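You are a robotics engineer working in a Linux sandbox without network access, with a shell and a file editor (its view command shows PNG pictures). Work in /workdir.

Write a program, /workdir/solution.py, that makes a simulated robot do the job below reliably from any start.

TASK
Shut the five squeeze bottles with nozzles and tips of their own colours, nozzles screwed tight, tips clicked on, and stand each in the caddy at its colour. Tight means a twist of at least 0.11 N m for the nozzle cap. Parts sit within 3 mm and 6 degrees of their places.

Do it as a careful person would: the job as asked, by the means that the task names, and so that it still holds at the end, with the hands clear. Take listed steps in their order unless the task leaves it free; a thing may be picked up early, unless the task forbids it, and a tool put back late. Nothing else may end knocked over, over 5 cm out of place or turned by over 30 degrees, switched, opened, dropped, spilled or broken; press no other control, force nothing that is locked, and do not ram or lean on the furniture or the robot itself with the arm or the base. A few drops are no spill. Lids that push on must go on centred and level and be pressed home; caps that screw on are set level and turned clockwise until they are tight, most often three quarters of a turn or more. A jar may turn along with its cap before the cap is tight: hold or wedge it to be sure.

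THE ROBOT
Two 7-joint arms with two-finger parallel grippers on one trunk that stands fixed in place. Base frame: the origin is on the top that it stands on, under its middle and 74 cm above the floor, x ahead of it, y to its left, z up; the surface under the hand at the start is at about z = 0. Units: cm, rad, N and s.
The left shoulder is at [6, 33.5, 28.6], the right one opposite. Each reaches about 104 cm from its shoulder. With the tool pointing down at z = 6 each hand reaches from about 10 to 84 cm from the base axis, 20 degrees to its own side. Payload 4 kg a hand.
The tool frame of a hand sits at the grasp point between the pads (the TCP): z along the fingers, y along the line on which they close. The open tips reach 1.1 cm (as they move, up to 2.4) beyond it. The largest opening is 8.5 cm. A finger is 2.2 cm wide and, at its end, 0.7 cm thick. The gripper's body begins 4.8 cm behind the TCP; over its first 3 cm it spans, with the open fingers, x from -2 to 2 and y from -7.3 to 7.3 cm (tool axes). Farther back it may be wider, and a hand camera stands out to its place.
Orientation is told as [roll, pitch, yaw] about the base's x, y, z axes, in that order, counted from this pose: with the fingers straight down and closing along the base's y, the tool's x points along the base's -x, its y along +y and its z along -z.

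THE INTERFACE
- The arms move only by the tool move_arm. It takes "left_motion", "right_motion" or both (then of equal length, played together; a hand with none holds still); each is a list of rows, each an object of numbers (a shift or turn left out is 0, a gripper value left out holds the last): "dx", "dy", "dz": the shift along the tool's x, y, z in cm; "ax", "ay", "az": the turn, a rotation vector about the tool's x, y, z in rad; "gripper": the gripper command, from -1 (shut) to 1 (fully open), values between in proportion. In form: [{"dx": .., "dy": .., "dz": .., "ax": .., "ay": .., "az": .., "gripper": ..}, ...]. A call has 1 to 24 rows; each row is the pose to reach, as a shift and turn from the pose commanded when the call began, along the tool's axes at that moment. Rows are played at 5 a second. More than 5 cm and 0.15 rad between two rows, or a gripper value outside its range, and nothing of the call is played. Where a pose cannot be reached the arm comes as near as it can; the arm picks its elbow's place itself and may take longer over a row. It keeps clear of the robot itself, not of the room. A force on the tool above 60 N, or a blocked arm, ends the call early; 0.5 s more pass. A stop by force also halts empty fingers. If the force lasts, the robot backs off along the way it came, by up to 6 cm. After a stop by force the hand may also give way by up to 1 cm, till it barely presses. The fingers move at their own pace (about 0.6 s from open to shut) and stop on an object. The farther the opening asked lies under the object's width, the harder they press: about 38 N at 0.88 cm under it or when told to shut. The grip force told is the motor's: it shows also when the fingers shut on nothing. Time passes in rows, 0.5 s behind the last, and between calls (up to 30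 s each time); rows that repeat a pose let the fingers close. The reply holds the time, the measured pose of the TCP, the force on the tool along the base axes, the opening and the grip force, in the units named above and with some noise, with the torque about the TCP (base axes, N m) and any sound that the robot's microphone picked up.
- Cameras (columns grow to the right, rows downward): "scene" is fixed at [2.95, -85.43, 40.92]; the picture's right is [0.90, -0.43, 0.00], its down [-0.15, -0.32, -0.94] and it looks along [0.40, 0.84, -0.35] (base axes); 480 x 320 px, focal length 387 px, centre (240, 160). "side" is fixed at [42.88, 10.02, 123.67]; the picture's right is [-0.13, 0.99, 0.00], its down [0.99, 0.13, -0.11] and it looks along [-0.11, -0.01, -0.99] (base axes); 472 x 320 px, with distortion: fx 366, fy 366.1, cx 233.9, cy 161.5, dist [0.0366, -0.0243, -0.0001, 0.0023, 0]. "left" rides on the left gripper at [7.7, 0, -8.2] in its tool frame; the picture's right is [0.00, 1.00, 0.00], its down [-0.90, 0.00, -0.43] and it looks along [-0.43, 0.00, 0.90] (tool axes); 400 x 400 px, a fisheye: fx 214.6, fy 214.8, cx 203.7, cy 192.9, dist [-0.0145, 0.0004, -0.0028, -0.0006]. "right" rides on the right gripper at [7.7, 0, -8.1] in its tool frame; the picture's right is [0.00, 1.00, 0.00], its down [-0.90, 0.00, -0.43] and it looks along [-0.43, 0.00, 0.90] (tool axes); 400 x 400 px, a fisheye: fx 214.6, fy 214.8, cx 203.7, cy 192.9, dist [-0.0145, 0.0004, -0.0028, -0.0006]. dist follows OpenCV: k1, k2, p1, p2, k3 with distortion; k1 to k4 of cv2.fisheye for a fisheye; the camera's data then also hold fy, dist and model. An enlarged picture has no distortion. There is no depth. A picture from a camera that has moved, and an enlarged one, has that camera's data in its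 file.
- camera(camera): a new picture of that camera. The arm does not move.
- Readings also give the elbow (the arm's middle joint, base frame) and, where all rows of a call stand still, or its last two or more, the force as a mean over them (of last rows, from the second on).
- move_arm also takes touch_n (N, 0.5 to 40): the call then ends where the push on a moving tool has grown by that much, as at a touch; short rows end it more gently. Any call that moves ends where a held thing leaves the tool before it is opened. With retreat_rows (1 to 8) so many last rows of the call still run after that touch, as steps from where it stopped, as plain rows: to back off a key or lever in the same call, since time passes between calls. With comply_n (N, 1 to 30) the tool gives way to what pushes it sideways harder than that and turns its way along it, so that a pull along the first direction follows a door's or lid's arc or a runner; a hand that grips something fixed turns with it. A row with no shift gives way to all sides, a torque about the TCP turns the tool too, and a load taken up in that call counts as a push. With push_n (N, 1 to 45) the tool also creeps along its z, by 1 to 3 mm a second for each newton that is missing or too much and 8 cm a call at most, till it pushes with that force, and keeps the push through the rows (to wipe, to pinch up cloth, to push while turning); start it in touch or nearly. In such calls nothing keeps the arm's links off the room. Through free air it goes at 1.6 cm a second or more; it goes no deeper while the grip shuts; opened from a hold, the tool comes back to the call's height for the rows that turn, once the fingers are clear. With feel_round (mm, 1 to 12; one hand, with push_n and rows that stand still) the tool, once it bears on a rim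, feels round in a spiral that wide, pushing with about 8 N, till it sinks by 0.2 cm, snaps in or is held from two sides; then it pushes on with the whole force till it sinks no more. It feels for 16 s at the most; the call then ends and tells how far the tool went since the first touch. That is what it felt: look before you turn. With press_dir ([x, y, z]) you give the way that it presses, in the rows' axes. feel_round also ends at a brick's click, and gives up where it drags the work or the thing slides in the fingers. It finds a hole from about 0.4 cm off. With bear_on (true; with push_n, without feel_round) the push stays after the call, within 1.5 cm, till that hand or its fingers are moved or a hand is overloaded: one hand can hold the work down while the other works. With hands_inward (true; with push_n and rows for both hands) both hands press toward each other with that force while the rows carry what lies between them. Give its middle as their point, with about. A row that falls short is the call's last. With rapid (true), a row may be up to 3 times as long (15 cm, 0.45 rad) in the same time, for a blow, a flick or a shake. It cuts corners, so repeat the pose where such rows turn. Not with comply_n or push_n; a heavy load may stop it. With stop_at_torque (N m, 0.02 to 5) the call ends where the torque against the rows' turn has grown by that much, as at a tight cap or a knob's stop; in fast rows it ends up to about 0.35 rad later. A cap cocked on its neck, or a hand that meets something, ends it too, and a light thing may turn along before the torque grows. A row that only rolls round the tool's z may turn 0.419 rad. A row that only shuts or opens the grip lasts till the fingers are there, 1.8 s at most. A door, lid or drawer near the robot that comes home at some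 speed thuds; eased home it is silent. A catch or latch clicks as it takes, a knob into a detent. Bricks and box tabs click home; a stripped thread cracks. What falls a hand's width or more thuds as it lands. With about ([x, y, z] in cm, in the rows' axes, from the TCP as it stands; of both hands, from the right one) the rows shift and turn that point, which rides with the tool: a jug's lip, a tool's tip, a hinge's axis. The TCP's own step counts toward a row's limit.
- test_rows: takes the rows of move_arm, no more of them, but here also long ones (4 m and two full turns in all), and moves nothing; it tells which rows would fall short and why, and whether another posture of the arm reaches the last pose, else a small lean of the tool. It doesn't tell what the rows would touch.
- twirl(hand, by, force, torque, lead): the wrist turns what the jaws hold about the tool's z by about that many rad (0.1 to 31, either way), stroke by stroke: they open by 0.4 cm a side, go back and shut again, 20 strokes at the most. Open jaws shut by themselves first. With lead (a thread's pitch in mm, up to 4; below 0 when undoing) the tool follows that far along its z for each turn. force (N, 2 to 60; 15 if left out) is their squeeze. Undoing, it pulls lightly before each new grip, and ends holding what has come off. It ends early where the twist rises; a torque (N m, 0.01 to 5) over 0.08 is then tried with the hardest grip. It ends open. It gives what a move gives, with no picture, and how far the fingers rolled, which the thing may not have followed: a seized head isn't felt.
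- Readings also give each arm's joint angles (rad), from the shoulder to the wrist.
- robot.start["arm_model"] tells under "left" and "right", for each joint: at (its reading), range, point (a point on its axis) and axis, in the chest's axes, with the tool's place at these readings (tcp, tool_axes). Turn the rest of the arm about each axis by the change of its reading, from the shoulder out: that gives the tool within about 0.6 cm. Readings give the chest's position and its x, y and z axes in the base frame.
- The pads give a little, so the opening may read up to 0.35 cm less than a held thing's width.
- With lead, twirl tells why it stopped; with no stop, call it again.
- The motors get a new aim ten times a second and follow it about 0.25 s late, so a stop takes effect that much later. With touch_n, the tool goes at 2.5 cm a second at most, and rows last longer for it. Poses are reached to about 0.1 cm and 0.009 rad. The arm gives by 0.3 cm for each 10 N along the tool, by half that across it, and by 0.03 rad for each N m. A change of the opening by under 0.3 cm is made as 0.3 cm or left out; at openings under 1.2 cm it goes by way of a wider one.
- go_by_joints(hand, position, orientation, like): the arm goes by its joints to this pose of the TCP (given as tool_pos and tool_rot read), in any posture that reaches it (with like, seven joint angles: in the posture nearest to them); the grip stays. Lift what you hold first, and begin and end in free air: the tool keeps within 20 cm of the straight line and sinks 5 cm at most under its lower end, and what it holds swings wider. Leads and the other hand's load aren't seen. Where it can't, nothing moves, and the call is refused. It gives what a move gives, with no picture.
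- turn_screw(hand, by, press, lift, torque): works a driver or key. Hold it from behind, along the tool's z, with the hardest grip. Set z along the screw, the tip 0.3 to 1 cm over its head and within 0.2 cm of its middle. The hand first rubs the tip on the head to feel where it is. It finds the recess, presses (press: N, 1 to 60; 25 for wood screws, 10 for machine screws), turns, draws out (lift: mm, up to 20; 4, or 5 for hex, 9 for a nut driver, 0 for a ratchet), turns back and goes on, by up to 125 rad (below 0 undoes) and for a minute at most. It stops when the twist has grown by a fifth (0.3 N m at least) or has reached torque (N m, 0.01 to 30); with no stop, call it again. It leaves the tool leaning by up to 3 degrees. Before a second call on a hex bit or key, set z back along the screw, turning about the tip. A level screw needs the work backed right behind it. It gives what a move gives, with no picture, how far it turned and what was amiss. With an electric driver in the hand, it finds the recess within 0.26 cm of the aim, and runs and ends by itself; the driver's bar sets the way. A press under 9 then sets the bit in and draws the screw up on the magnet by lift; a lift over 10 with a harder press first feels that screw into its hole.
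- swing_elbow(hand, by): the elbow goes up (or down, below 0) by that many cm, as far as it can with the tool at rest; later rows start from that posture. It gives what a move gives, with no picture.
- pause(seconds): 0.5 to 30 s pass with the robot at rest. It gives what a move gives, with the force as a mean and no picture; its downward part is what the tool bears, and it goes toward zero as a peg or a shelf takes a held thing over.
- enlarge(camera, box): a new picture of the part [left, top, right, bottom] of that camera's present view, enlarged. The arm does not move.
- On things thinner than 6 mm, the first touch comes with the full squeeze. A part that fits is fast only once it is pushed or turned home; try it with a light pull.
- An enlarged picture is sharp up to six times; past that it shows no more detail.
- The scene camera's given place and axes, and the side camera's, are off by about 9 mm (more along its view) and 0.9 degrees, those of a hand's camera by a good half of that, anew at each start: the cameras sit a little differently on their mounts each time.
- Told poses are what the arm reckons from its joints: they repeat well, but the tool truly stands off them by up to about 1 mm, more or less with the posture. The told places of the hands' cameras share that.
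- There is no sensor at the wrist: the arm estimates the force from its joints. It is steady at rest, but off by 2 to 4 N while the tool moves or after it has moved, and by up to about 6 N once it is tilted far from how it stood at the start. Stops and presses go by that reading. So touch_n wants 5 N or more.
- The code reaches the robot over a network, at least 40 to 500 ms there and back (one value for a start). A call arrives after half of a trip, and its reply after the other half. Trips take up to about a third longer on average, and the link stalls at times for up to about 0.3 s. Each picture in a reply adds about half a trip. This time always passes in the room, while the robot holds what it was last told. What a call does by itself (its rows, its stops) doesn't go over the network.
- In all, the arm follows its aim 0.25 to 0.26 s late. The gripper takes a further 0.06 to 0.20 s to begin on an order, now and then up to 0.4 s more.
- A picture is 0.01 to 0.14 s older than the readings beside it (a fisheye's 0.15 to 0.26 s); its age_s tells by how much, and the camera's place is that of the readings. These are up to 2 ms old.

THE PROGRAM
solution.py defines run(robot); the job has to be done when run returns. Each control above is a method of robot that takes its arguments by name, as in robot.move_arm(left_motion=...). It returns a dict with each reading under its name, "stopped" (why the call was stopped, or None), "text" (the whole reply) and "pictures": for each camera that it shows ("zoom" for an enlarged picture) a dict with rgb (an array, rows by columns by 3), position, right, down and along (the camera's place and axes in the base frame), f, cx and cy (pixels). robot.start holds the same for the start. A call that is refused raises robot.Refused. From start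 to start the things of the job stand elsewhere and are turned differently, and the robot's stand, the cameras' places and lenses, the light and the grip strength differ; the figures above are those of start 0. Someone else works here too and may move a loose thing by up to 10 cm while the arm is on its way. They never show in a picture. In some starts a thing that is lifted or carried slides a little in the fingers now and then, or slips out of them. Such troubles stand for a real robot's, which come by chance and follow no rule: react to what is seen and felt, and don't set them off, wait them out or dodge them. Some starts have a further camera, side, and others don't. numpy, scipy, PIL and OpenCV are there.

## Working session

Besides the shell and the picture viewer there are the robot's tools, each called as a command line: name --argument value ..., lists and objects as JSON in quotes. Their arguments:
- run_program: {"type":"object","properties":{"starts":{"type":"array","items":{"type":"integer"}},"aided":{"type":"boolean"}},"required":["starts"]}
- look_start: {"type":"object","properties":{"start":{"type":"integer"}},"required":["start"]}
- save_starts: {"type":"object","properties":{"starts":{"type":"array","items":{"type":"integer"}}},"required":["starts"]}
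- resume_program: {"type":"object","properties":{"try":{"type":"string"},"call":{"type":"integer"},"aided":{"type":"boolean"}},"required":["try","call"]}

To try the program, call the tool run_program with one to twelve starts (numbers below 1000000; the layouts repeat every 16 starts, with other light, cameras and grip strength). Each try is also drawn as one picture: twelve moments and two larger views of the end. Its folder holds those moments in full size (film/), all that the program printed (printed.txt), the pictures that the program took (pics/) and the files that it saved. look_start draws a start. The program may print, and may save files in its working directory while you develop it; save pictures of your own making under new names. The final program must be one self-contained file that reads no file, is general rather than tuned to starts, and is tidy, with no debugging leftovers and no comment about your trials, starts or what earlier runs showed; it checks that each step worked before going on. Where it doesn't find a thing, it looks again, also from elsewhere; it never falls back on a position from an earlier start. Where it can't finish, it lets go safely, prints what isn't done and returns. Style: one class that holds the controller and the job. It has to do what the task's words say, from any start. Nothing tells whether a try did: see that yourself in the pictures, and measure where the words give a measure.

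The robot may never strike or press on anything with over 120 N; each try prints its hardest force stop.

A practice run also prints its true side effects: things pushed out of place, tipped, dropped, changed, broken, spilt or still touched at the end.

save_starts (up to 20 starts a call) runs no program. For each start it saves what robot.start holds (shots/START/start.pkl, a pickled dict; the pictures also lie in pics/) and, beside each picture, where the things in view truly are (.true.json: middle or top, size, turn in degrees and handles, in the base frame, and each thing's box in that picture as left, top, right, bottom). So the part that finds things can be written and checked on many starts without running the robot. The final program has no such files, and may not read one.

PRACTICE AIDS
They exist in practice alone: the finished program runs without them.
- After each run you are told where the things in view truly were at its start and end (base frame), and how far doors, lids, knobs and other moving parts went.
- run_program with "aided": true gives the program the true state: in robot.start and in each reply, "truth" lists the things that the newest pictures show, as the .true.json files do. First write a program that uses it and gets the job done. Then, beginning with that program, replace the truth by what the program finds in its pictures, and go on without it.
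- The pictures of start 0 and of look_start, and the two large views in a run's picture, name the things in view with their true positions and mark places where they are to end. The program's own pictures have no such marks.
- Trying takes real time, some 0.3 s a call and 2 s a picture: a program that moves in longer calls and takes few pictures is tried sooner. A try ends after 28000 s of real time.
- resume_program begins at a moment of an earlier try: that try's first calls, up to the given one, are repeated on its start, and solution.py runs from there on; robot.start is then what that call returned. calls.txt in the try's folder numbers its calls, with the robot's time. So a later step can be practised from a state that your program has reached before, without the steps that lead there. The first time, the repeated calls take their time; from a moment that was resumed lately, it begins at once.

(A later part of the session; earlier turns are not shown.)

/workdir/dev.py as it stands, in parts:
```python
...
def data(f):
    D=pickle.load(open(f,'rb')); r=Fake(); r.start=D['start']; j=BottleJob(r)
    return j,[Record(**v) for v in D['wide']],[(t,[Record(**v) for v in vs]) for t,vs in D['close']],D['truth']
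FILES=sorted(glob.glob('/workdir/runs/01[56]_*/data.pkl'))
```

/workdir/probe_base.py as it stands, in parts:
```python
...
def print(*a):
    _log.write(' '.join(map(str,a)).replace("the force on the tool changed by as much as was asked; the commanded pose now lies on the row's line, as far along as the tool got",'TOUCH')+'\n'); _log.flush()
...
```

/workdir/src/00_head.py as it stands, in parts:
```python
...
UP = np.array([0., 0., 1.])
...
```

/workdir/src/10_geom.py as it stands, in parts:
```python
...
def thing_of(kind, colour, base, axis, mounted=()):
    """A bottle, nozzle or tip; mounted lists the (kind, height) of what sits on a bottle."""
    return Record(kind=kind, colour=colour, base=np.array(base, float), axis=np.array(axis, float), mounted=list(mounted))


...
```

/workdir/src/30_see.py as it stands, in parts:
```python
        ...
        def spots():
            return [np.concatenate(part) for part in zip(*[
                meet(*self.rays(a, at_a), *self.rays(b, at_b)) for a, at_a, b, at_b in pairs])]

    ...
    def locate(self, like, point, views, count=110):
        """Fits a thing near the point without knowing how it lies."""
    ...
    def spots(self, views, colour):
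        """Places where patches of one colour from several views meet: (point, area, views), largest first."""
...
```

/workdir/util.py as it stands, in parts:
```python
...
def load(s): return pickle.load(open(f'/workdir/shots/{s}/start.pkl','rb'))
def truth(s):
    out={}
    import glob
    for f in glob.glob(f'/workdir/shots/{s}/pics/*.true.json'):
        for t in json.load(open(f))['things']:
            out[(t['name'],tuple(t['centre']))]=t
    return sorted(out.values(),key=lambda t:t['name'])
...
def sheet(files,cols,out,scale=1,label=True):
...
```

```bash
cd /workdir && cat dev.py t6.py probe2.py util.py; ls runs; cat last.sh
```

```text
import glob,pickle,time,sys
from util import save,mosaic
exec(''.join(open(f).read() for f in sorted(glob.glob('/workdir/src/[0-8]*.py'))))
np.set_printoptions(precision=2,suppress=True,linewidth=220)
class Fake:
    Refused=KeyError
def data(f):
    D=pickle.load(open(f,'rb')); r=Fake(); r.start=D['start']; j=BottleJob(r)
    return j,[Record(**v) for v in D['wide']],[(t,[Record(**v) for v in vs]) for t,vs in D['close']],D['truth']
FILES=sorted(glob.glob('/workdir/runs/01[56]_*/data.pkl'))
from dev import *
ims=[]
for f in FILES[1:]:
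    j,W,C,T=data(f); j.lens_error,P=pickle.load(open(f.replace('data','cal'),'rb')); t=time.time()
    S={c:j.spots(W,c) for c in COLOURS}; t1=time.time()
    L=j.find_leaflet(P); j.caddy=j.find_caddy(W,S); t2=time.time(); B=j.find_boards(W)
    c=[t for t in T if t['name']=='bottle caddy'][0]
    print(f[14:26],[round(x,1) for x in (t1-t,t2-t1,time.time()-t2)],j.caddy.pose[:2,3],c['centre'],round(np.degrees(azimuth_of(j.caddy.pose[:3,0])),1),c['yaw'],[int(j.caddy.slots[c]) for c in COLOURS])
    O=np.array([np.stack([j.from_above(v,v.rgb[...,k].astype('f4'),.9) for k in range(3)],-1) for v in W]); O[O.max(-1)<70]=np.nan
    with warnings.catch_warnings():
        warnings.simplefilter('ignore'); O=np.nan_to_num(np.nanmedian(O,0)).astype('u1')
    H=np.maximum(L,B)
    for lv,col in ((.5,(255,0,0)),(1.5,(0,0,255))):
        cv2.drawContours(O,cv2.findContours(np.uint8(H>lv),cv2.RETR_LIST,cv2.CHAIN_APPROX_NONE)[0],-1,col,1)
    for c in COLOURS:
        for p,a,vs in S[c]:
            i,k=cells(p); cv2.circle(O,(int(k),int(i)),int(np.sqrt(a/np.pi)/CELL)+2,(0,0,0),1)
    ims.append(O[130:540,100:950])
save('v/a.png',mosaic(ims,2))
import pickle
def _hr(self,p,s): return (p[...,2]-np.where(np.hypot(p[...,0]-6,np.abs(p[...,1])-33)<11,34,12)).min(-1)
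BottleJob.headroom=_hr
def run(robot):
    j=BottleJob(robot); out=dict(wide=[],close=[],start={k:v for k,v in robot.start.items() if k!='truth'}); truth={}
    def note():
        for t in j.reading.get('truth',[]):
            k=[k for k in truth if np.linalg.norm(np.array(k[1])-t['centre'])<0.9 and k[0]==t['name']]
            for x in k: del truth[x]
            truth[(t['name'],tuple(t['centre']))]=t
    def to(h,T):
        q,c=j.postures(h,[T])
        if not len(q): print('no posture',h,T[:3,3],file=log); return False
        t=j.reading['clock']
        try: j.go_by_joints(h,T,q[0])
        except Setback as e: print(e); return False
        print(h,T[:3,3].round(1),q[0].round(2),(j.joints(h)-q[0]).round(2),round(j.reading['clock']-t,1),file=log); return True
    log=open('log.txt','w')
    for h in HANDS: j.go(h,shifted(j.tool(h),[0,0,36-j.tool(h)[2,3]]))
    for h in ('right','left'):
        s=SIDE[h]
        if h=='right': to('left',pose_of([32,42,36],tool_axes(np.pi)))
        for x,y,z,az,tl in ((43,17,34,180,8),(27,12,35,160,-16),(19,54,35,80,-14),(44,54,35,90,-8),(24,24,32,0,-22)):
            if to(h,pose_of([x,s*y,z],tool_axes(np.radians(s*az),np.radians(tl)))):
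                out['wide'].append(vars(j.wide_view(h))); note()
        if h=='right': to('right',pose_of([32,-42,36],tool_axes(-1.5)))
    to('left',pose_of([32,42,36],tool_axes(1.5)))
    out['truth']=list(truth.values())
    rng=np.random.default_rng(1)
    for t in sorted([t for t in out['truth'] if 'cap' in t['name']],key=lambda t:t['centre'][1]):
        c=np.array(t['centre']); az=np.pi if c[0]>25 else 0.
        if c[0]<=25: az=np.sign(c[1]+33)*-1.6 if False else azimuth_of(c-[6,-33,0])
        vs=[]
        for sl,d in ((12,26),(38,22)):
            if to('right',viewpoint(c,az,np.radians(sl),d+4*(sl>10))): vs.append(vars(j.close_view('right',c,4.))); note()
        tt=min(truth.values(),key=lambda u:np.linalg.norm(np.array(u['centre'])-c))
        out['close'].append((tt,vs))
    log.close()
    pickle.dump(out,open('data.pkl','wb'))
import numpy as np, cv2, json, pickle
def load(s): return pickle.load(open(f'/workdir/shots/{s}/start.pkl','rb'))
def truth(s):
    out={}
    import glob
    for f in glob.glob(f'/workdir/shots/{s}/pics/*.true.json'):
        for t in json.load(open(f))['things']:
            out[(t['name'],tuple(t['centre']))]=t
    return sorted(out.values(),key=lambda t:t['name'])
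def save(name,rgb): cv2.imwrite(name,cv2.cvtColor(np.ascontiguousarray(rgb),cv2.COLOR_RGB2BGR))
def mosaic(ims,cols):
    h=max(i.shape[0] for i in ims); w=max(i.shape[1] for i in ims)
    rows=(len(ims)+cols-1)//cols
    M=np.zeros((rows*h,cols*w,3),np.uint8)
    for k,i in enumerate(ims):
        M[k//cols*h:k//cols*h+i.shape[0],k%cols*w:k%cols*w+i.shape[1]]=i
    return M
def rd(f): return cv2.cvtColor(cv2.imread(f),cv2.COLOR_BGR2RGB)
def sheet(files,cols,out,scale=1,label=True):
    ims=[]
    for f in files:
        im=rd(f)
        if scale!=1: im=cv2.resize(im,None,fx=scale,fy=scale,interpolation=cv2.INTER_CUBIC if scale>1 else cv2.INTER_AREA)
        if label: cv2.putText(im,f.split('/')[-1][:-4],(3,14),0,0.5,(255,0,0),1)
        ims.append(im)
    save(out,mosaic(ims,cols))
002_start4
003_start0
004_start0
005_start0
006_start0
007_start0
008_start0
009_start0
010_start0
011_start0
012_start0
013_start0
014_start0
015_start0
016_start11
016_start12
016_start3
016_start4
016_start7
016_start9
#!/bin/bash
ls -d /workdir/runs/*/ | tail -1
```

```bash
cd /workdir && python -c "
from util import *
sheet([f'shots/{s}/pics/000_scene.png' for s in range(16)],4,'v/a.png',scale=1)
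import glob
print(glob.glob('shots/0/pics/*'))
t=truth(0)
for x in t: print(x)
"
```

```text
['shots/0/pics/000_scene.png', 'shots/0/pics/000_left.json', 'shots/0/pics/000_left.png', 'shots/0/pics/000_side.true.json', 'shots/0/pics/000_scene.json', 'shots/0/pics/000_scene.true.json', 'shots/0/pics/000_right.true.json', 'shots/0/pics/000_right.png', 'shots/0/pics/000_left.true.json', 'shots/0/pics/000_side.json', 'shots/0/pics/000_right.json', 'shots/0/pics/000_side.png']
{'name': 'bottle caddy', 'centre': [37.5, 9.9, 2.1], 'size': [29.2, 8.0, 4.2], 'yaw': -85.0, 'tilt': 0, 'foot_top_z': [0.0, 4.2], 'box': [84, 83, 277, 151]}
{'name': 'nozzle cap', 'centre': [45.6, -21.9, 2.3], 'size': [2.8, 2.8, 4.0], 'yaw': 100.0, 'tilt': 90, 'foot_top_z': [0.9, 3.7], 'box': [28, 160, 45, 176]}
{'name': 'nozzle cap', 'centre': [35.1, -41.2, 1.4], 'size': [2.8, 2.8, 4.0], 'yaw': -33.0, 'tilt': 90, 'foot_top_z': [0.0, 2.8], 'box': [-16, 120, -3, 141]}
{'name': 'nozzle cap', 'centre': [39.8, -15.9, 2.3], 'size': [2.8, 2.8, 4.0], 'yaw': 134.0, 'tilt': 90, 'foot_top_z': [0.9, 3.7], 'box': [42, 129, 59, 151]}
{'name': 'nozzle cap', 'centre': [43.5, -38.1, 1.4], 'size': [2.8, 2.8, 4.0], 'yaw': -82.0, 'tilt': 90, 'foot_top_z': [0.0, 2.8], 'box': [-3, 154, 9, 167]}
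{'name': 'nozzle cap', 'centre': [27.9, 4.2, 1.4], 'size': [2.8, 2.8, 4.0], 'yaw': -110.0, 'tilt': 90, 'foot_top_z': [0.0, 2.8], 'box': [131, 51, 160, 72]}
{'name': 'squeeze bottle', 'centre': [40.8, 45.3, 6.4], 'size': [4.2, 4.2, 11.0], 'yaw': 97.0, 'tilt': 0, 'foot_top_z': [0.9, 11.9], 'box': [354, 132, 396, 168]}
{'name': 'squeeze bottle', 'centre': [19.3, 63.0, 2.1], 'size': [4.2, 4.2, 11.0], 'yaw': 59.0, 'tilt': 90, 'foot_top_z': [-0.2, 4.5], 'box': [383, 38, 428, 101]}
{'name': 'squeeze bottle', 'centre': [40.6, 37.6, 6.4], 'size': [4.2, 4.2, 11.0], 'yaw': 74.0, 'tilt': 0, 'foot_top_z': [0.9, 11.9], 'box': [319, 126, 368, 163]}
{'name': 'squeeze bottle', 'centre': [18.9, 24.1, 5.5], 'size': [4.2, 4.2, 11.0], 'yaw': 79.0, 'tilt': 0, 'foot_top_z': [0.0, 11.0], 'box': [245, -20, 306, 33]}
{'name': 'squeeze bottle', 'centre': [29.8, 40.0, 6.4], 'size': [4.2, 4.2, 11.0], 'yaw': -105.0, 'tilt': 0, 'foot_top_z': [0.9, 11.9], 'box': [329, 60, 391, 111]}
{'name': 'tip cap', 'centre': [42.0, -6.7, 0.6], 'size': [1.3, 1.3, 1.9], 'yaw': 109.0, 'tilt': 90, 'foot_top_z': [-0.1, 1.4], 'box': [89, 136, 98, 148]}
{'name': 'tip cap', 'centre': [46.5, 0.3, 0.7], 'size': [1.3, 1.3, 1.9], 'yaw': -171.0, 'tilt': 90, 'foot_top_z': [0.0, 1.3], 'box': [126, 158, 136, 170]}
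{'name': 'tip cap', 'centre': [25.8, -41.2, 0.7], 'size': [1.3, 1.3, 1.9], 'yaw': -6.0, 'tilt': 90, 'foot_top_z': [0.0, 1.3], 'box': [-16, 91, -7, 104]}
{'name': 'tip cap', 'centre': [56.4, -15.7, 0.7], 'size': [1.3, 1.3, 1.9], 'yaw': -36.0, 'tilt': 90, 'foot_top_z': [0.0, 1.3], 'box': [70, 203, 77, 213]}
{'name': 'tip cap', 'centre': [56.0, -24.0, 0.7], 'size': [1.3, 1.3, 1.9], 'yaw': 5.0, 'tilt': 90, 'foot_top_z': [0.0, 1.3], 'box': [44, 201, 51, 210]}
```

View /workdir/v/a.png

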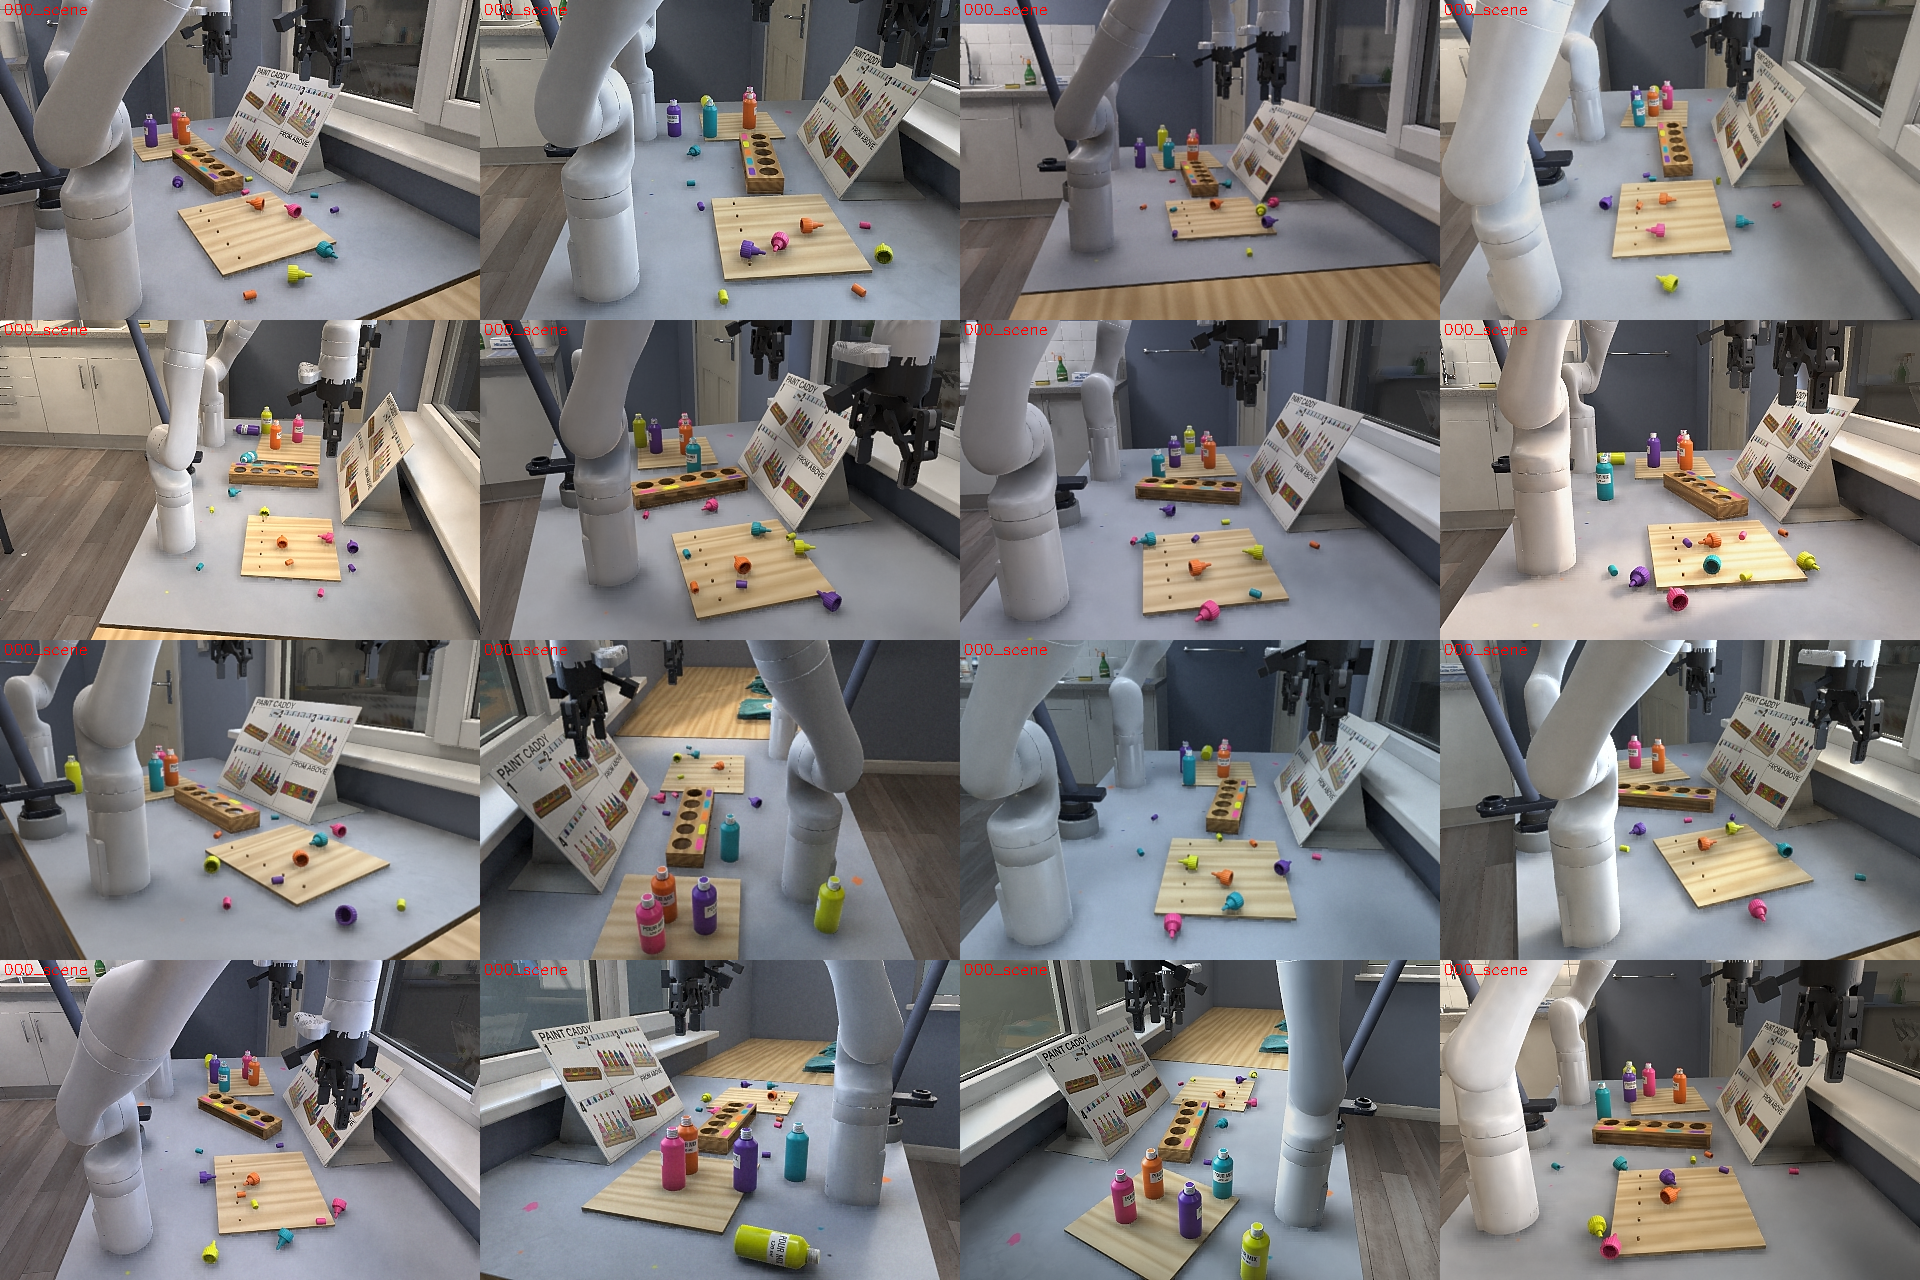

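```bash
cd /workdir && python -c "
from util import *
for s in range(16):
    t=truth(s)
    def f(n): return ' '.join('(%.0f,%.0f,%.1f|%d,%d)'%(*x['centre'],x['yaw'],x['tilt']) for x in t if x['name']==n)
    print(s,'C',f('bottle caddy'),'B',f('squeeze bottle')); print('   N',f('nozzle cap')); print('   T',f('tip cap'))
"
cat > t7.py <<'E'
from dev import *
for f in FILES[1:4]:
    j,W,C,T=data(f); j.lens_error,P=pickle.load(open(f.replace('data','cal'),'rb'))
    print(f)
    for c in COLOURS:
        for p,a,vs in j.spots(W,c):
            kind='bottle' if a>14 else 'nozzle' if a>3.6 else 'tip'
            t=time.time()
            try: th,sh=j.locate(thing_of(kind,c,[0,0,0],UP),p,W,40)
            except Setback as e: print(c,p,a,e); continue
            cen=th.base+th.axis*LENGTH[kind]/2
            tt=min(T,key=lambda u:np.linalg.norm(np.array(u['centre'])-cen))
            print(c,kind,p,round(a,1),len(vs),'share %.2f'%sh,th.axis,tt['name'][:6],cen-tt['centre'],tt['tilt'],'%.1fs'%(time.time()-t))
E
python t7.py
```

```text
0 C (38,10,2.1|-85,0) B (41,45,6.4|97,0) (19,63,2.1|59,90) (41,38,6.4|74,0) (19,24,5.5|79,0) (30,40,6.4|-105,0)
   N (46,-22,2.3|100,90) (35,-41,1.4|-33,90) (40,-16,2.3|134,90) (44,-38,1.4|-82,90) (28,4,1.4|-110,90)
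   T (42,-7,0.6|109,90) (46,0,0.7|-171,90) (26,-41,0.7|-6,90) (56,-16,0.7|-36,90) (56,-24,0.7|5,90)
1 C (37,8,2.1|-95,0) B (40,44,6.4|-69,0) (28,62,2.1|4,90) (39,36,6.4|101,0) (26,29,6.4|-160,0) (16,33,5.5|-29,0)
   N (34,-29,2.3|-119,90) (51,-31,1.4|67,90) (41,-23,2.3|-1,90) (21,16,1.4|-133,90) (29,-30,2.3|-24,90)
   T (52,-22,0.7|-20,90) (23,-39,0.7|-86,90) (44,-39,0.7|-61,90) (20,-1,0.7|4,90) (22,-12,0.6|-170,90)
2 C (36,9,2.1|-90,0) B (39,44,6.4|-67,0) (28,60,5.5|160,0) (38,34,6.4|-8,0) (28,28,6.4|95,0) (18,33,5.5|-102,0)
   N (52,-17,1.4|-136,90) (47,-25,2.3|-113,90) (37,-17,2.3|37,90) (44,3,1.4|161,90) (47,-32,2.3|19,90)
   T (28,11,0.7|30,90) (39,-44,0.7|-97,90) (18,-12,0.7|48,90) (25,-18,1.6|40,90) (24,-34,1.6|79,90)
3 C (33,19,2.1|-87,0) B (33,54,6.4|-76,0) (28,71,2.1|-5,90) (28,47,6.4|18,0) (22,39,6.4|52,0) (21,50,6.4|173,0)
   N (27,-20,2.3|173,90) (29,-32,1.4|56,90) (31,-9,2.3|-13,90) (47,-17,1.4|-14,90) (16,-7,1.4|68,90)
   T (57,-11,0.7|29,90) (44,0,1.0|24,180) (24,-10,1.6|70,90) (27,3,0.6|90,89) (25,5,0.7|-162,90)
4 C (31,4,2.1|179,0) B (39,35,6.4|29,0) (27,43,6.4|14,0) (31,28,6.4|81,0) (21,13,3.5|124,73) (18,43,2.1|83,90)
   N (45,-30,2.3|162,90) (28,-17,1.4|0,90) (34,-32,2.3|64,90) (19,-7,1.4|26,90) (52,-32,1.4|90,90)
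   T (43,-49,0.7|-104,90) (13,-17,0.7|100,90) (36,-40,1.6|158,90) (14,-43,0.7|70,90) (51,-40,0.6|21,90)
5 C (27,-5,2.1|5,0) B (33,30,6.4|-76,0) (19,34,6.4|112,0) (32,23,6.4|-101,0) (31,7,5.5|-56,0) (23,27,6.4|-111,0)
   N (29,-16,1.4|-153,90) (42,-40,2.3|-22,90) (28,-40,2.3|104,90) (36,-31,2.3|-36,90) (39,-53,1.4|-160,90)
   T (14,-14,0.7|72,90) (41,-34,1.6|18,90) (19,-44,1.6|90,90) (20,-34,1.6|96,90) (27,-46,1.6|-23,90)
6 C (33,12,2.1|-15,0) B (40,46,6.4|-68,0) (35,61,5.5|11,0) (41,37,6.4|-83,0) (24,25,5.5|90,0) (29,40,6.4|32,0)
   N (33,-40,1.4|-137,90) (44,-23,2.3|161,90) (33,-28,2.3|17,90) (22,-17,2.3|-157,90) (26,1,1.4|154,90)
   T (20,-14,0.6|170,89) (41,-6,0.7|-174,90) (58,-19,0.7|-57,90) (42,-36,1.6|-37,90) (33,-16,1.6|61,90)
7 C (38,-2,2.1|109,0) B (39,36,6.4|-72,0) (14,40,2.1|86,90) (38,27,6.4|-87,0) (14,3,5.5|-23,0) (29,32,6.4|-107,0)
   N (26,-49,1.4|102,90) (50,-41,1.4|-73,90) (34,-32,2.3|108,90) (34,-40,2.3|159,90) (21,-43,1.4|-120,90)
   T (42,-29,1.5|153,90) (38,-44,1.5|128,90) (51,-26,0.6|25,89) (17,-38,0.7|-72,90) (31,-31,1.5|15,90)
8 C (38,-11,2.1|89,0) B (40,24,6.4|-70,0) (14,28,5.5|172,0) (40,17,6.4|31,0) (34,14,6.4|84,0) (27,19,6.4|172,0)
   N (52,-39,1.4|82,90) (21,-37,1.4|51,90) (35,-46,2.3|61,90) (42,-43,2.3|-176,90) (29,-63,1.1|98,116)
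   T (16,-50,0.7|54,90) (38,-66,0.7|-146,90) (30,-25,0.7|-147,90) (48,-23,0.7|-27,90) (26,-50,1.6|-22,90)
9 C (31,14,2.1|-90,0) B (33,49,6.4|-144,0) (3,42,5.5|46,0) (32,43,6.4|178,0) (22,24,5.5|12,0) (25,45,6.4|-105,0)
   N (42,1,1.4|-7,90) (41,-25,2.3|-123,90) (27,-18,2.3|72,90) (36,-26,2.3|29,90) (16,1,1.4|-48,90)
   T (38,-2,0.6|45,90) (38,-11,1.6|174,90) (39,-36,0.7|-34,90) (39,8,0.7|167,90)
10 C (38,14,2.1|82,0) B (37,47,6.4|19,0) (30,66,2.1|-3,90) (36,40,6.4|1,0) (25,33,6.4|-142,0) (23,44,6.4|-160,0)
   N (28,-34,1.4|-86,90) (28,-16,2.3|171,90) (35,-21,2.3|154,90) (37,-29,2.3|-135,90) (48,-16,2.3|48,90)
   T (56,-10,0.7|162,90) (35,-4,1.6|104,90) (42,-7,1.6|111,90) (18,-10,0.7|-61,90) (18,7,0.7|67,90)
11 C (33,11,2.1|-31,0) B (34,43,6.4|-52,0) (28,62,2.1|1,90) (40,36,6.4|-85,0) (17,33,2.1|-88,90) (15,41,2.1|92,90)
   N (32,-41,1.4|-102,90) (43,-13,2.3|-5,90) (34,-17,2.3|0,90) (47,-25,2.3|91,90) (21,-4,1.4|-154,90)
   T (35,-2,0.7|174,90) (17,-11,0.7|-42,90) (14,-1,0.7|-77,90) (57,-37,0.7|-39,90) (46,-4,0.7|-128,90)
12 C (32,12,2.1|-48,0) B (39,43,6.4|-115,0) (25,61,2.1|178,90) (41,36,6.4|-92,0) (29,32,6.4|-40,0) (26,40,6.4|145,0)
   N (50,-31,1.1|-25,116) (22,-39,1.4|75,90) (32,-22,2.3|126,90) (36,-38,1.1|-39,116) (22,-18,1.4|-89,90)
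   T (45,-34,1.5|86,90) (32,-28,1.5|-169,90) (29,-25,1.5|94,90) (20,-6,0.7|151,90) (42,-5,0.7|-170,90)
13 C (36,9,2.1|-90,0) B (36,42,6.4|80,0) (15,56,2.1|87,90) (36,35,6.4|-160,0) (16,30,5.5|21,0) (24,38,6.4|100,0)
   N (43,-3,1.4|-8,90) (50,-15,1.4|75,90) (30,-23,2.3|-107,90) (34,-39,1.4|-163,90) (42,-38,1.4|-141,90)
   T (25,1,0.7|-25,90) (24,-19,1.6|108,90) (25,-4,0.7|-17,90) (49,-6,0.7|-12,90) (24,22,0.7|-169,90)
14 C (37,8,2.1|-85,0) B (38,44,6.4|-88,0) (12,51,5.5|139,0) (36,36,6.4|-103,0) (22,32,6.4|-165,0) (25,45,6.4|-62,0)
   N (23,-15,1.4|102,90) (25,-40,1.4|126,90) (34,-17,2.3|-11,90) (29,3,1.4|55,90) (28,-32,2.3|-134,90)
   T (50,-26,0.7|53,90) (46,-29,1.6|-35,90) (31,-10,1.6|174,90) (43,-10,1.6|19,90) (28,21,0.7|-178,90)
15 C (31,-2,2.1|-12,0) B (31,35,6.4|-87,0) (24,38,6.4|38,0) (40,26,6.4|-81,0) (17,15,5.5|-150,0) (24,29,6.4|23,0)
   N (25,-44,2.3|81,90) (22,-40,1.4|-72,90) (34,-31,2.3|42,90) (25,-18,1.1|23,116) (34,-26,2.3|-62,90)
   T (60,-22,0.7|-14,90) (40,-15,0.7|-95,90) (44,-13,0.7|126,90) (10,-15,0.7|132,90) (46,-22,1.6|-41,90)
/workdir/runs/016_start11/data.pkl
pink bottle [34.   43.25  5.19] 19.7 4 share 0.53 [-0.    0.02  1.  ] squeez [ 0.1   0.14 -0.06] 0 0.1s
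pink nozzle [ 32.49 -40.15   1.39] 8.1 5 share 0.77 [-0.2  -0.98 -0.01] nozzle [-0.06 -0.13  0.05] 90 0.1s
pink nozzle [21.8  14.76  4.14] 5.0 5 share 0.42 [-0.96  0.24  0.16] bottle [-11.1    3.62   1.71] 0 0.2s
pink tip [56.78 54.23 -0.16] 2.9 3 share 0.53 [ 0.43 -0.9   0.05] squeez [17.   18.49 -6.54] 0 0.1s
pink tip [56.91 11.65  8.37] 2.6 4 share 0.45 [0.96 0.07 0.27] tip ca [10.56 15.87  7.53] 90 0.1s
pink tip [35.2  -2.06  0.61] 2.5 7 share 0.89 [-0.99  0.12 -0.  ] tip ca [ 0.09  0.04 -0.11] 90 0.1s
pink tip [56.25 -1.28  6.34] 2.0 4 share 0.41 [-0.58 -0.02 -0.81] tip ca [9.38 2.94 4.93] 90 0.1s
pink tip [55.45 -1.3   4.92] 0.8 6 share 0.50 [0.69 0.02 0.72] tip ca [9.44 2.93 4.8 ] 90 0.1s
yellow bottle [28.46 60.94  2.28] 33.8 2 share 0.74 [-0.01  1.   -0.  ] squeez [ 0.08  0.15 -0.11] 90 0.1s
yellow nozzle [ 42.09 -12.85   2.01] 8.5 6 share 0.58 [ 0.99 -0.1  -0.03] nozzle [ 0.16  0.07 -0.18] 90 0.1s
yellow nozzle [26.62 11.88  4.15] 5.7 5 share 0.36 [ 0.99 -0.15 -0.  ] bottle [-6.08  0.22  2.12] 0 0.1s
yellow tip [56.8   9.52  8.05] 2.5 3 share 0.44 [0.96 0.11 0.25] tip ca [10.49 13.76  7.14] 90 0.1s
yellow tip [ 16.89 -10.6    0.56] 2.4 5 share 0.92 [ 0.74 -0.66  0.05] tip ca [ 0.01 -0.01 -0.16] 90 0.0s
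yellow tip [56.33 -3.63  6.31] 2.3 4 share 0.36 [-0.57 -0.03 -0.82] tip ca [9.39 0.6  4.94] 90 0.1s
yellow tip [55.57  9.71  5.81] 1.2 5 share 0.48 [ 0.79 -0.23  0.57] tip ca [ 9.52 13.94  5.32] 90 0.1s
yellow tip [55.53 -3.65  4.92] 1.0 6 share 0.45 [ 0.72 -0.03  0.7 ] tip ca [9.49 0.57 4.71] 90 0.1s
yellow tip [55.25 22.89  6.19] 0.9 2 share 0.50 [ 1.   -0.03  0.01] squeez [ 14.59 -12.85  -0.05] 0 0.1s
orange bottle [40.02 35.83  5.28] 22.6 5 share 0.46 [-0. -0.  1.] squeez [ 0.09  0.11 -0.22] 0 0.1s
orange nozzle [ 33.08 -17.35   2.26] 8.0 5 share 0.73 [1.   0.02 0.  ] nozzle [-0.01 -0.03 -0.03] 90 0.1s
orange nozzle [31.47  8.97  4.12] 4.8 5 share 0.48 [-0.97  0.21 -0.08] bottle [-1.59 -1.93  2.24] 0 0.1s
orange tip [-0.21 25.06 -0.18] 2.8 2 share 0.61 [0.51 0.77 0.39] squeez [-17.35  -7.91  -2.04] 90 0.0s
orange tip [56.69  7.39  7.71] 2.6 3 share 0.39 [0.96 0.09 0.27] tip ca [10.35 11.59  6.75] 90 0.1s
orange tip [56.42 -5.96  6.31] 2.6 4 share 0.34 [ 0.52 -0.04  0.85] tip ca [ 9.55 -1.68  4.88] 90 0.1s
orange tip [55.46  7.58  5.51] 1.7 5 share 0.46 [-0.72  0.31 -0.62] tip ca [ 9.34 11.77  4.93] 90 0.1s
orange tip [13.37 -1.35  0.33] 1.6 4 share 0.64 [ 0.32 -0.9   0.31] tip ca [-0.1   0.03 -0.13] 90 0.1s
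orange tip [55.63 -5.98  4.88] 1.3 5 share 0.47 [ 0.17 -0.96 -0.22] tip ca [ 9.14 -1.86  4.59] 90 0.1s
orange tip [32.52  9.49  2.31] 1.0 2 share 0.61 [ 0.87 -0.49  0.  ] bottle [-0.62 -2.79  2.06] 0 0.1s
orange tip [55.14 20.74  5.56] 0.9 5 share 0.49 [-0.93 -0.02 -0.35] squeez [ 15.05 -14.88  -1.42] 0 0.1s
teal bottle [18.19 33.13  2.12] 39.8 3 share 0.66 [-1.   -0.03  0.01] squeez [ 0.14  0.1  -0.06] 90 0.1s
teal nozzle [ 47.54 -25.38   2.15] 7.4 4 share 0.89 [-0.01  1.    0.02] nozzle [0.05 0.02 0.06] 90 0.1s
teal nozzle [36.21  6.14  4.18] 4.6 7 share 0.42 [-0.98  0.16 -0.09] bottle [ 3.13 -4.85  2.06] 0 0.2s
teal tip [ 56.75 -37.4    0.69] 2.4 4 share 0.87 [-0.78  0.63  0.02] tip ca [-0.05  0.02 -0.05] 90 0.0s
teal tip [56.54  5.26  7.31] 2.1 3 share 0.57 [0.94 0.11 0.32] tip ca [10.43  9.49  6.34] 90 0.1s
teal tip [56.48 -8.3   6.33] 1.7 5 share 0.42 [ 0.45 -0.03  0.89] tip ca [ 9.87 -4.15  5.01] 90 0.1s
purple bottle [18.08 41.05  1.69] 19.9 3 share 0.61 [-1.   -0.04 -0.01] squeez [-0.08  0.03 -0.15] 90 0.1s
purple nozzle [21.8  -4.21  1.29] 7.3 6 share 0.88 [-0.9  -0.44  0.01] nozzle [-0.08 -0.03 -0.07] 90 0.1s
purple nozzle [12.51 41.64  3.4 ] 6.3 2 share 0.25 [ 0.42 -0.91 -0.04] squeez [-2.69 -0.89 -0.42] 90 0.1s
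purple nozzle [41.03  3.26  4.18] 4.5 7 share 0.40 [ 0.96 -0.16  0.23] tip ca [6.25 4.96 3.52] 90 0.1s
purple tip [46.6  -4.19  0.65] 2.4 8 share 0.91 [0.6  0.8  0.02] tip ca [ 0.12  0.03 -0.06] 90 0.1s
purple tip [56.4   3.11  6.89] 2.0 4 share 0.49 [-0.42 -0.01 -0.91] tip ca [9.53 7.31 5.36] 90 0.1s
purple tip [ 56.55 -10.64   6.34] 1.6 5 share 0.44 [-0.49 -0.03 -0.87] tip ca [ 9.88 -6.51  5.  ] 90 0.1s
/workdir/runs/016_start12/data.pkl
pink bottle [39.23 42.33  4.14] 18.8 4 share 0.56 [-0. -0. -1.] squeez [-0.03 -0.22 -2.  ] 0 0.1s
pink nozzle [ 49.95 -30.68   1.48] 7.8 5 share 0.77 [-0.46 -0.76 -0.46] nozzle [-0.11 -0.03  0.05] 116 0.1s
pink nozzle [22.67 17.79  4.46] 4.9 5 share 0.38 [ 0.93 -0.37 -0.06] bottle [-9.2   5.75  2.48] 0 0.1s
pink tip [56.55 53.91  0.06] 3.2 3 share 0.53 [-0.48  0.87 -0.06] squeez [17.14 10.61 -6.24] 0 0.1s
pink tip [ 44.73 -34.51   1.6 ] 2.7 5 share 0.86 [-1.    0.06  0.  ] tip ca [ 0.02 -0.01  0.07] 90 0.0s
pink tip [55.29  9.55  8.58] 2.5 5 share 0.49 [0.28 0.05 0.96] tip ca [12.65 14.86  8.14] 90 0.1s
pink tip [54.62 -3.32  6.62] 2.0 5 share 0.39 [-0.57 -0.04 -0.82] tip ca [11.79  2.1   5.34] 90 0.1s
pink tip [53.83 -3.37  5.22] 0.9 7 share 0.47 [ 0.73 -0.01  0.69] tip ca [11.86  2.09  5.16] 90 0.1s
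pink tip [53.62 22.77  6.55] 0.8 4 share 0.57 [ 0.99  0.03 -0.17] squeez [ 11.88 -13.65   0.36] 0 0.1s
pink tip [54.08  9.48  6.81] 0.7 4 share 0.41 [ 0.76 -0.02  0.65] tip ca [11.95 14.97  6.21] 90 0.1s
yellow bottle [24.78 60.43  2.4 ] 38.5 2 share 0.85 [0.05 1.   0.02] squeez [-0.   -0.15  0.16] 90 0.1s
yellow nozzle [ 22.02 -39.99   1.57] 7.6 4 share 0.87 [ 0.26  0.97 -0.  ] nozzle [-0.05 -0.05  0.12] 90 0.1s
yellow nozzle [26.38 13.61  4.48] 5.4 5 share 0.33 [-0.5   0.86 -0.07] bottle [-6.32  2.19  2.35] 0 0.1s
yellow tip [ 31.87 -28.48   1.68] 2.8 6 share 0.78 [-0.18  0.98  0.08] tip ca [-0.03  0.06  0.14] 90 0.1s
yellow tip [55.18  7.42  8.27] 2.5 5 share 0.45 [-0.26 -0.09 -0.96] tip ca [12.51 12.75  7.79] 90 0.1s
yellow tip [54.73 -5.66  6.57] 2.0 6 share 0.38 [0.54 0.03 0.84] tip ca [11.94 -0.19  5.29] 90 0.1s
yellow tip [53.92  7.58  6.17] 1.3 3 share 0.41 [ 0.44 -0.33  0.84] tip ca [11.9  12.94  5.8 ] 90 0.1s
yellow tip [53.58 20.71  6.35] 1.1 4 share 0.53 [ 1.   -0.06 -0.06] squeez [ 11.79 -15.68   0.16] 0 0.1s
yellow tip [53.93 -5.69  5.19] 1.0 6 share 0.46 [ 0.67 -0.02  0.74] tip ca [11.99 -0.26  5.07] 90 0.1s
yellow tip [53.77  7.88  5.86] 0.5 2 share 0.50 [ 0.77 -0.22  0.6 ] tip ca [12.   13.06  5.55] 90 0.1s
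orange bottle [41.02 36.1   5.69] 23.6 5 share 0.49 [ 0. -0.  1.] squeez [-0.07 -0.26  0.06] 0 0.1s
orange nozzle [ 32.29 -21.21   2.45] 8.2 6 share 0.60 [-0.8  -0.6   0.04] nozzle [-0.09 -0.13  0.13] 90 0.1s
orange nozzle [30.04  9.45  4.51] 5.1 5 share 0.41 [-0.9   0.41 -0.16] bottle [-2.23 -1.79  2.36] 0 0.1s
orange tip [ 29.33 -25.17   1.65] 3.0 5 share 0.67 [ 0.99  0.1  -0.1 ] tip ca [-0.01 -0.03  0.12] 90 0.0s
orange tip [-0.02 24.7   0.4 ] 2.7 2 share 0.65 [ 0.05 -0.91  0.4 ] squeez [-29.26  -7.24  -5.81] 0 0.0s
orange tip [55.06  5.3   7.95] 2.6 4 share 0.42 [-0.28 -0.1  -0.95] tip ca [12.4  10.65  7.42] 90 0.1s
orange tip [54.79 -7.97  6.61] 2.6 5 share 0.38 [ 0.64 -0.09  0.77] tip ca [12.36 -2.65  5.71] 90 0.1s
orange tip [53.78  5.47  5.77] 1.8 5 share 0.44 [ 0.75 -0.41  0.52] tip ca [11.72 10.81  5.18] 90 0.1s
orange tip [53.46 18.59  6.13] 1.3 4 share 0.48 [ 0.44  0.01 -0.9 ] squeez [ 12.01 -17.84   0.42] 0 0.1s
orange tip [54.02 -8.01  5.25] 1.3 5 share 0.39 [-0.2   0.97  0.13] tip ca [11.7  -2.62  4.88] 90 0.1s
teal bottle [29.42 32.22  6.61] 16.9 4 share 0.49 [ 0.05 -0.07  1.  ] squeez [-0.2  -0.05 -0.12] 0 0.1s
teal nozzle [ 36.54 -37.74   1.2 ] 8.1 5 share 0.78 [-0.64 -0.62 -0.45] nozzle [-0.05 -0.06 -0.01] 116 0.1s
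teal nozzle [33.76  5.29  4.45] 4.4 8 share 0.44 [-0.91  0.39 -0.14] bottle [ 1.3  -5.72  2.41] 0 0.2s
teal tip [19.91 -6.17  0.92] 2.5 7 share 0.87 [ 0.87 -0.5   0.  ] tip ca [ 0.03 -0.16  0.22] 90 0.0s
teal tip [54.92  3.17  7.6 ] 2.2 4 share 0.52 [ 0.41 -0.22  0.88] tip ca [12.59  8.42  7.  ] 90 0.1s
teal tip [ 54.91 -10.32   6.59] 1.5 6 share 0.46 [-0.95 -0.   -0.3 ] tip ca [12.04 -4.92  5.75] 90 0.1s
purple bottle [26.18 39.51  6.21] 17.6 4 share 0.38 [-0.02 -0.04 -1.  ] squeez [-0.13 -0.43 -2.3 ] 0 0.1s
purple nozzle [ 21.46 -18.16   1.58] 7.1 5 share 0.74 [ 1.   -0.01  0.04] nozzle [ 0.03 -0.16  0.11] 90 0.1s
purple nozzle [37.47  1.12  4.49] 4.6 7 share 0.41 [ 0.89 -0.43  0.18] tip ca [-4.64  5.98  3.81] 90 0.1s
purple tip [42.39 -5.49  0.95] 2.4 8 share 0.92 [-0.98 -0.17 -0.01] tip ca [-0.04 -0.08  0.23] 90 0.1s
purple tip [54.81  1.06  7.28] 2.2 4 share 0.49 [ 0.2  -0.01  0.98] tip ca [12.34  6.43  6.71] 90 0.0s
purple tip [ 55.   -12.64   6.59] 1.5 6 share 0.46 [-0.96  0.06 -0.27] tip ca [12.13 -7.21  5.75] 90 0.1s
/workdir/runs/016_start3/data.pkl
pink bottle [33.47 53.92  5.51] 16.2 2 share 0.49 [-0.01  0.02  1.  ] squeez [0.25 0.04 0.09] 0 0.1s
pink nozzle [ 28.23 -19.53   2.35] 7.3 5 share 0.77 [-0.99  0.12 -0.01] nozzle [0.11 0.04 0.06] 90 0.1s
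pink nozzle [30.25 29.74  4.21] 5.2 4 share 0.44 [0.98 0.03 0.19] bottle [-1.96 11.    2.28] 0 0.1s
pink nozzle [73.86 26.73  1.62] 4.0 2 share 0.46 [-0.6  -0.36 -0.71] tip ca [28.87 25.9   2.55] 180 0.1s
pink tip [51.87 64.17  0.02] 3.6 2 share 0.44 [ 0.48 -0.77 -0.43] squeez [18.63 10.26 -6.05] 0 0.1s
pink tip [ 56.95 -10.86   0.67] 2.6 6 share 0.90 [ 0.87  0.5  -0.  ] tip ca [ 0.16  0.05 -0.02] 90 0.0s
pink tip [51.44 10.19  6.48] 1.9 6 share 0.40 [ 0.59 -0.06  0.8 ] tip ca [ 6.71 10.08  5.33] 180 0.1s
pink tip [52.82 23.05  8.35] 1.8 2 share 0.44 [0.98 0.12 0.17] bottle [18.84  4.28  6.02] 0 0.1s
pink tip [47.95 25.86  0.05] 1.4 4 share 0.59 [ 0.1  -0.62 -0.78] bottle [14.58  6.99 -2.3 ] 0 0.1s
pink tip [50.62 10.21  5.07] 0.8 6 share 0.43 [-0.73 -0.06 -0.68] tip ca [ 6.67 10.11  4.77] 180 0.1s
yellow bottle [28.14 70.1   2.11] 32.4 2 share 0.65 [ 0.09  1.   -0.  ] squeez [ 0.18  0.25 -0.01] 90 0.1s
yellow nozzle [ 29.86 -32.6    1.44] 7.4 4 share 0.85 [-0.83  0.56 -0.05] nozzle [-0.04  0.04  0.14] 90 0.1s
yellow nozzle [30.51 24.16  4.22] 5.4 5 share 0.35 [ 0.43 -0.9   0.12] bottle [-2.82  4.77  2.28] 0 0.2s
yellow nozzle [73.16 23.09  1.28] 3.7 2 share 0.34 [-0.75  0.07 -0.66] tip ca [28.5  23.14 -1.03] 180 0.1s
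yellow tip [51.39  7.86  6.45] 2.2 6 share 0.35 [-0.45  0.05 -0.89] tip ca [6.77 7.77 5.18] 180 0.1s
yellow tip [44.55  0.16  1.15] 1.9 7 share 0.86 [-0.04  0.02  1.  ] tip ca [0.14 0.05 0.19] 180 0.0s
yellow tip [51.86 34.31  6.33] 1.2 4 share 0.56 [-0.77 -0.26  0.59] bottle [19.02 15.79  3.64] 0 0.1s
yellow tip [50.57  7.88  5.07] 1.0 5 share 0.40 [-0.67 -0.06 -0.74] tip ca [6.58 7.79 4.65] 180 0.1s
yellow tip [52.58 20.63  7.64] 1.0 3 share 0.39 [0.93 0.02 0.36] bottle [18.69  2.15  5.39] 0 0.1s
yellow tip [51.39 21.21  5.8 ] 0.8 3 share 0.46 [ 0.5  -0.43  0.75] bottle [18.51  2.35  3.91] 0 0.1s
orange bottle [27.65 47.44  5.35] 20.7 3 share 0.55 [-0.    0.01  1.  ] squeez [ 0.17  0.07 -0.02] 0 0.1s
orange nozzle [30.19 -8.49  2.21] 7.6 5 share 0.73 [ 0.97 -0.23  0.03] nozzle [ 0.17  0.03 -0.06] 90 0.1s
orange nozzle [72.68 19.56  0.87] 4.5 2 share 0.41 [0.55 0.28 0.79] tip ca [17.1  30.79  0.52] 90 0.1s
orange nozzle [30.76 18.57  4.22] 3.7 5 share 0.34 [0.98 0.05 0.18] bottle [-1.76 -0.16  2.49] 0 0.1s
orange tip [23.92 -9.75  1.51] 2.6 5 share 0.86 [-0.36 -0.93  0.01] tip ca [ 0.11  0.01 -0.06] 90 0.0s
orange tip [51.33  5.53  6.47] 2.3 5 share 0.33 [-0.47  0.03 -0.88] tip ca [6.75 5.46 5.2 ] 180 0.1s
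orange tip [52.32 18.81  7.64] 2.2 4 share 0.42 [0.51 0.05 0.86] bottle [18.4   0.07  5.33] 0 0.1s
orange tip [51.2  19.03  5.56] 1.5 4 share 0.43 [ 0.84 -0.36  0.4 ] bottle [18.06  0.29  3.73] 0 0.1s
orange tip [50.58  5.51  5.  ] 1.1 7 share 0.40 [0.69 0.04 0.72] tip ca [6.55 5.46 4.68] 180 0.1s
orange tip [51.55 32.17  6.01] 0.9 2 share 0.53 [ 0.85 -0.48  0.19] bottle [18.39 12.84  4.19] 0 0.1s
teal bottle [22.59 38.76  5.76] 19.3 3 share 0.35 [0.01 0.04 1.  ] squeez [ 0.22 -0.2  -0.17] 0 0.1s
teal nozzle [ 46.76 -17.17   1.38] 7.8 5 share 0.79 [ 0.97 -0.25 -0.03] nozzle [ 0.22 -0.08  0.02] 90 0.1s
teal tip [31.02 13.    4.26] 3.4 6 share 0.52 [ 0.04 -0.99  0.16] bottle [-2.4  -5.55  2.17] 0 0.1s
teal tip [27.12  3.08  0.76] 2.6 6 share 0.89 [-1.    0.    0.02] tip ca [0.1  0.09 0.14] 89 0.0s
teal tip [72.38 16.02  0.2 ] 2.2 2 share 0.47 [-0.58 -0.62  0.53] tip ca [15.39 26.77 -0.18] 90 0.0s
teal tip [52.15 16.69  7.33] 2.1 3 share 0.52 [ 0.97 -0.09  0.22] tip ca [ 8.23 16.52  5.88] 180 0.1s
teal tip [22.57 40.93  9.19] 1.6 2 share 0.20 [ 0.76  0.64 -0.12] squeez [0.06 1.79 2.38] 0 0.1s
teal tip [51.28  3.2   6.5 ] 1.6 6 share 0.53 [ 0.46 -0.02  0.89] tip ca [6.63 3.11 5.11] 180 0.1s
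teal tip [53.76  7.43 -0.58] 0.7 2 share 0.38 [0.36 0.57 0.74] tip ca [10.05  6.93 -1.81] 180 0.1s
purple bottle [21.51 49.21  6.07] 19.4 3 share 0.51 [ 0.01 -0.06  1.  ] squeez [ 0.21  0.23 -0.17] 0 0.1s
purple nozzle [16.01 -7.63  1.79] 7.7 3 share 0.77 [0.37 0.93 0.09] nozzle [0.16 0.01 0.04] 90 0.1s
purple tip [31.28  7.09  3.84] 3.2 7 share 0.54 [ 0.05 -1.    0.08] tip ca [4.29 3.84 3.43] 89 0.1s
purple tip [25.41  5.05  0.72] 2.4 6 share 0.90 [ 0.95  0.3  -0.01] tip ca [0.22 0.06 0.05] 90 0.1s
purple tip [15.63 -7.84  0.  ] 2.3 2 share 0.29 [0.97 0.22 0.1 ] nozzle [-0.31 -0.82 -1.16] 90 0.1s
purple tip [51.82 14.57  7.08] 1.8 4 share 0.50 [-0.01 -0.09  1.  ] tip ca [ 7.27 14.39  6.47] 180 0.1s
purple tip [51.23  0.86  6.5 ] 1.6 6 share 0.54 [ 0.46 -0.01  0.89] tip ca [6.59 0.77 5.11] 180 0.1s
```

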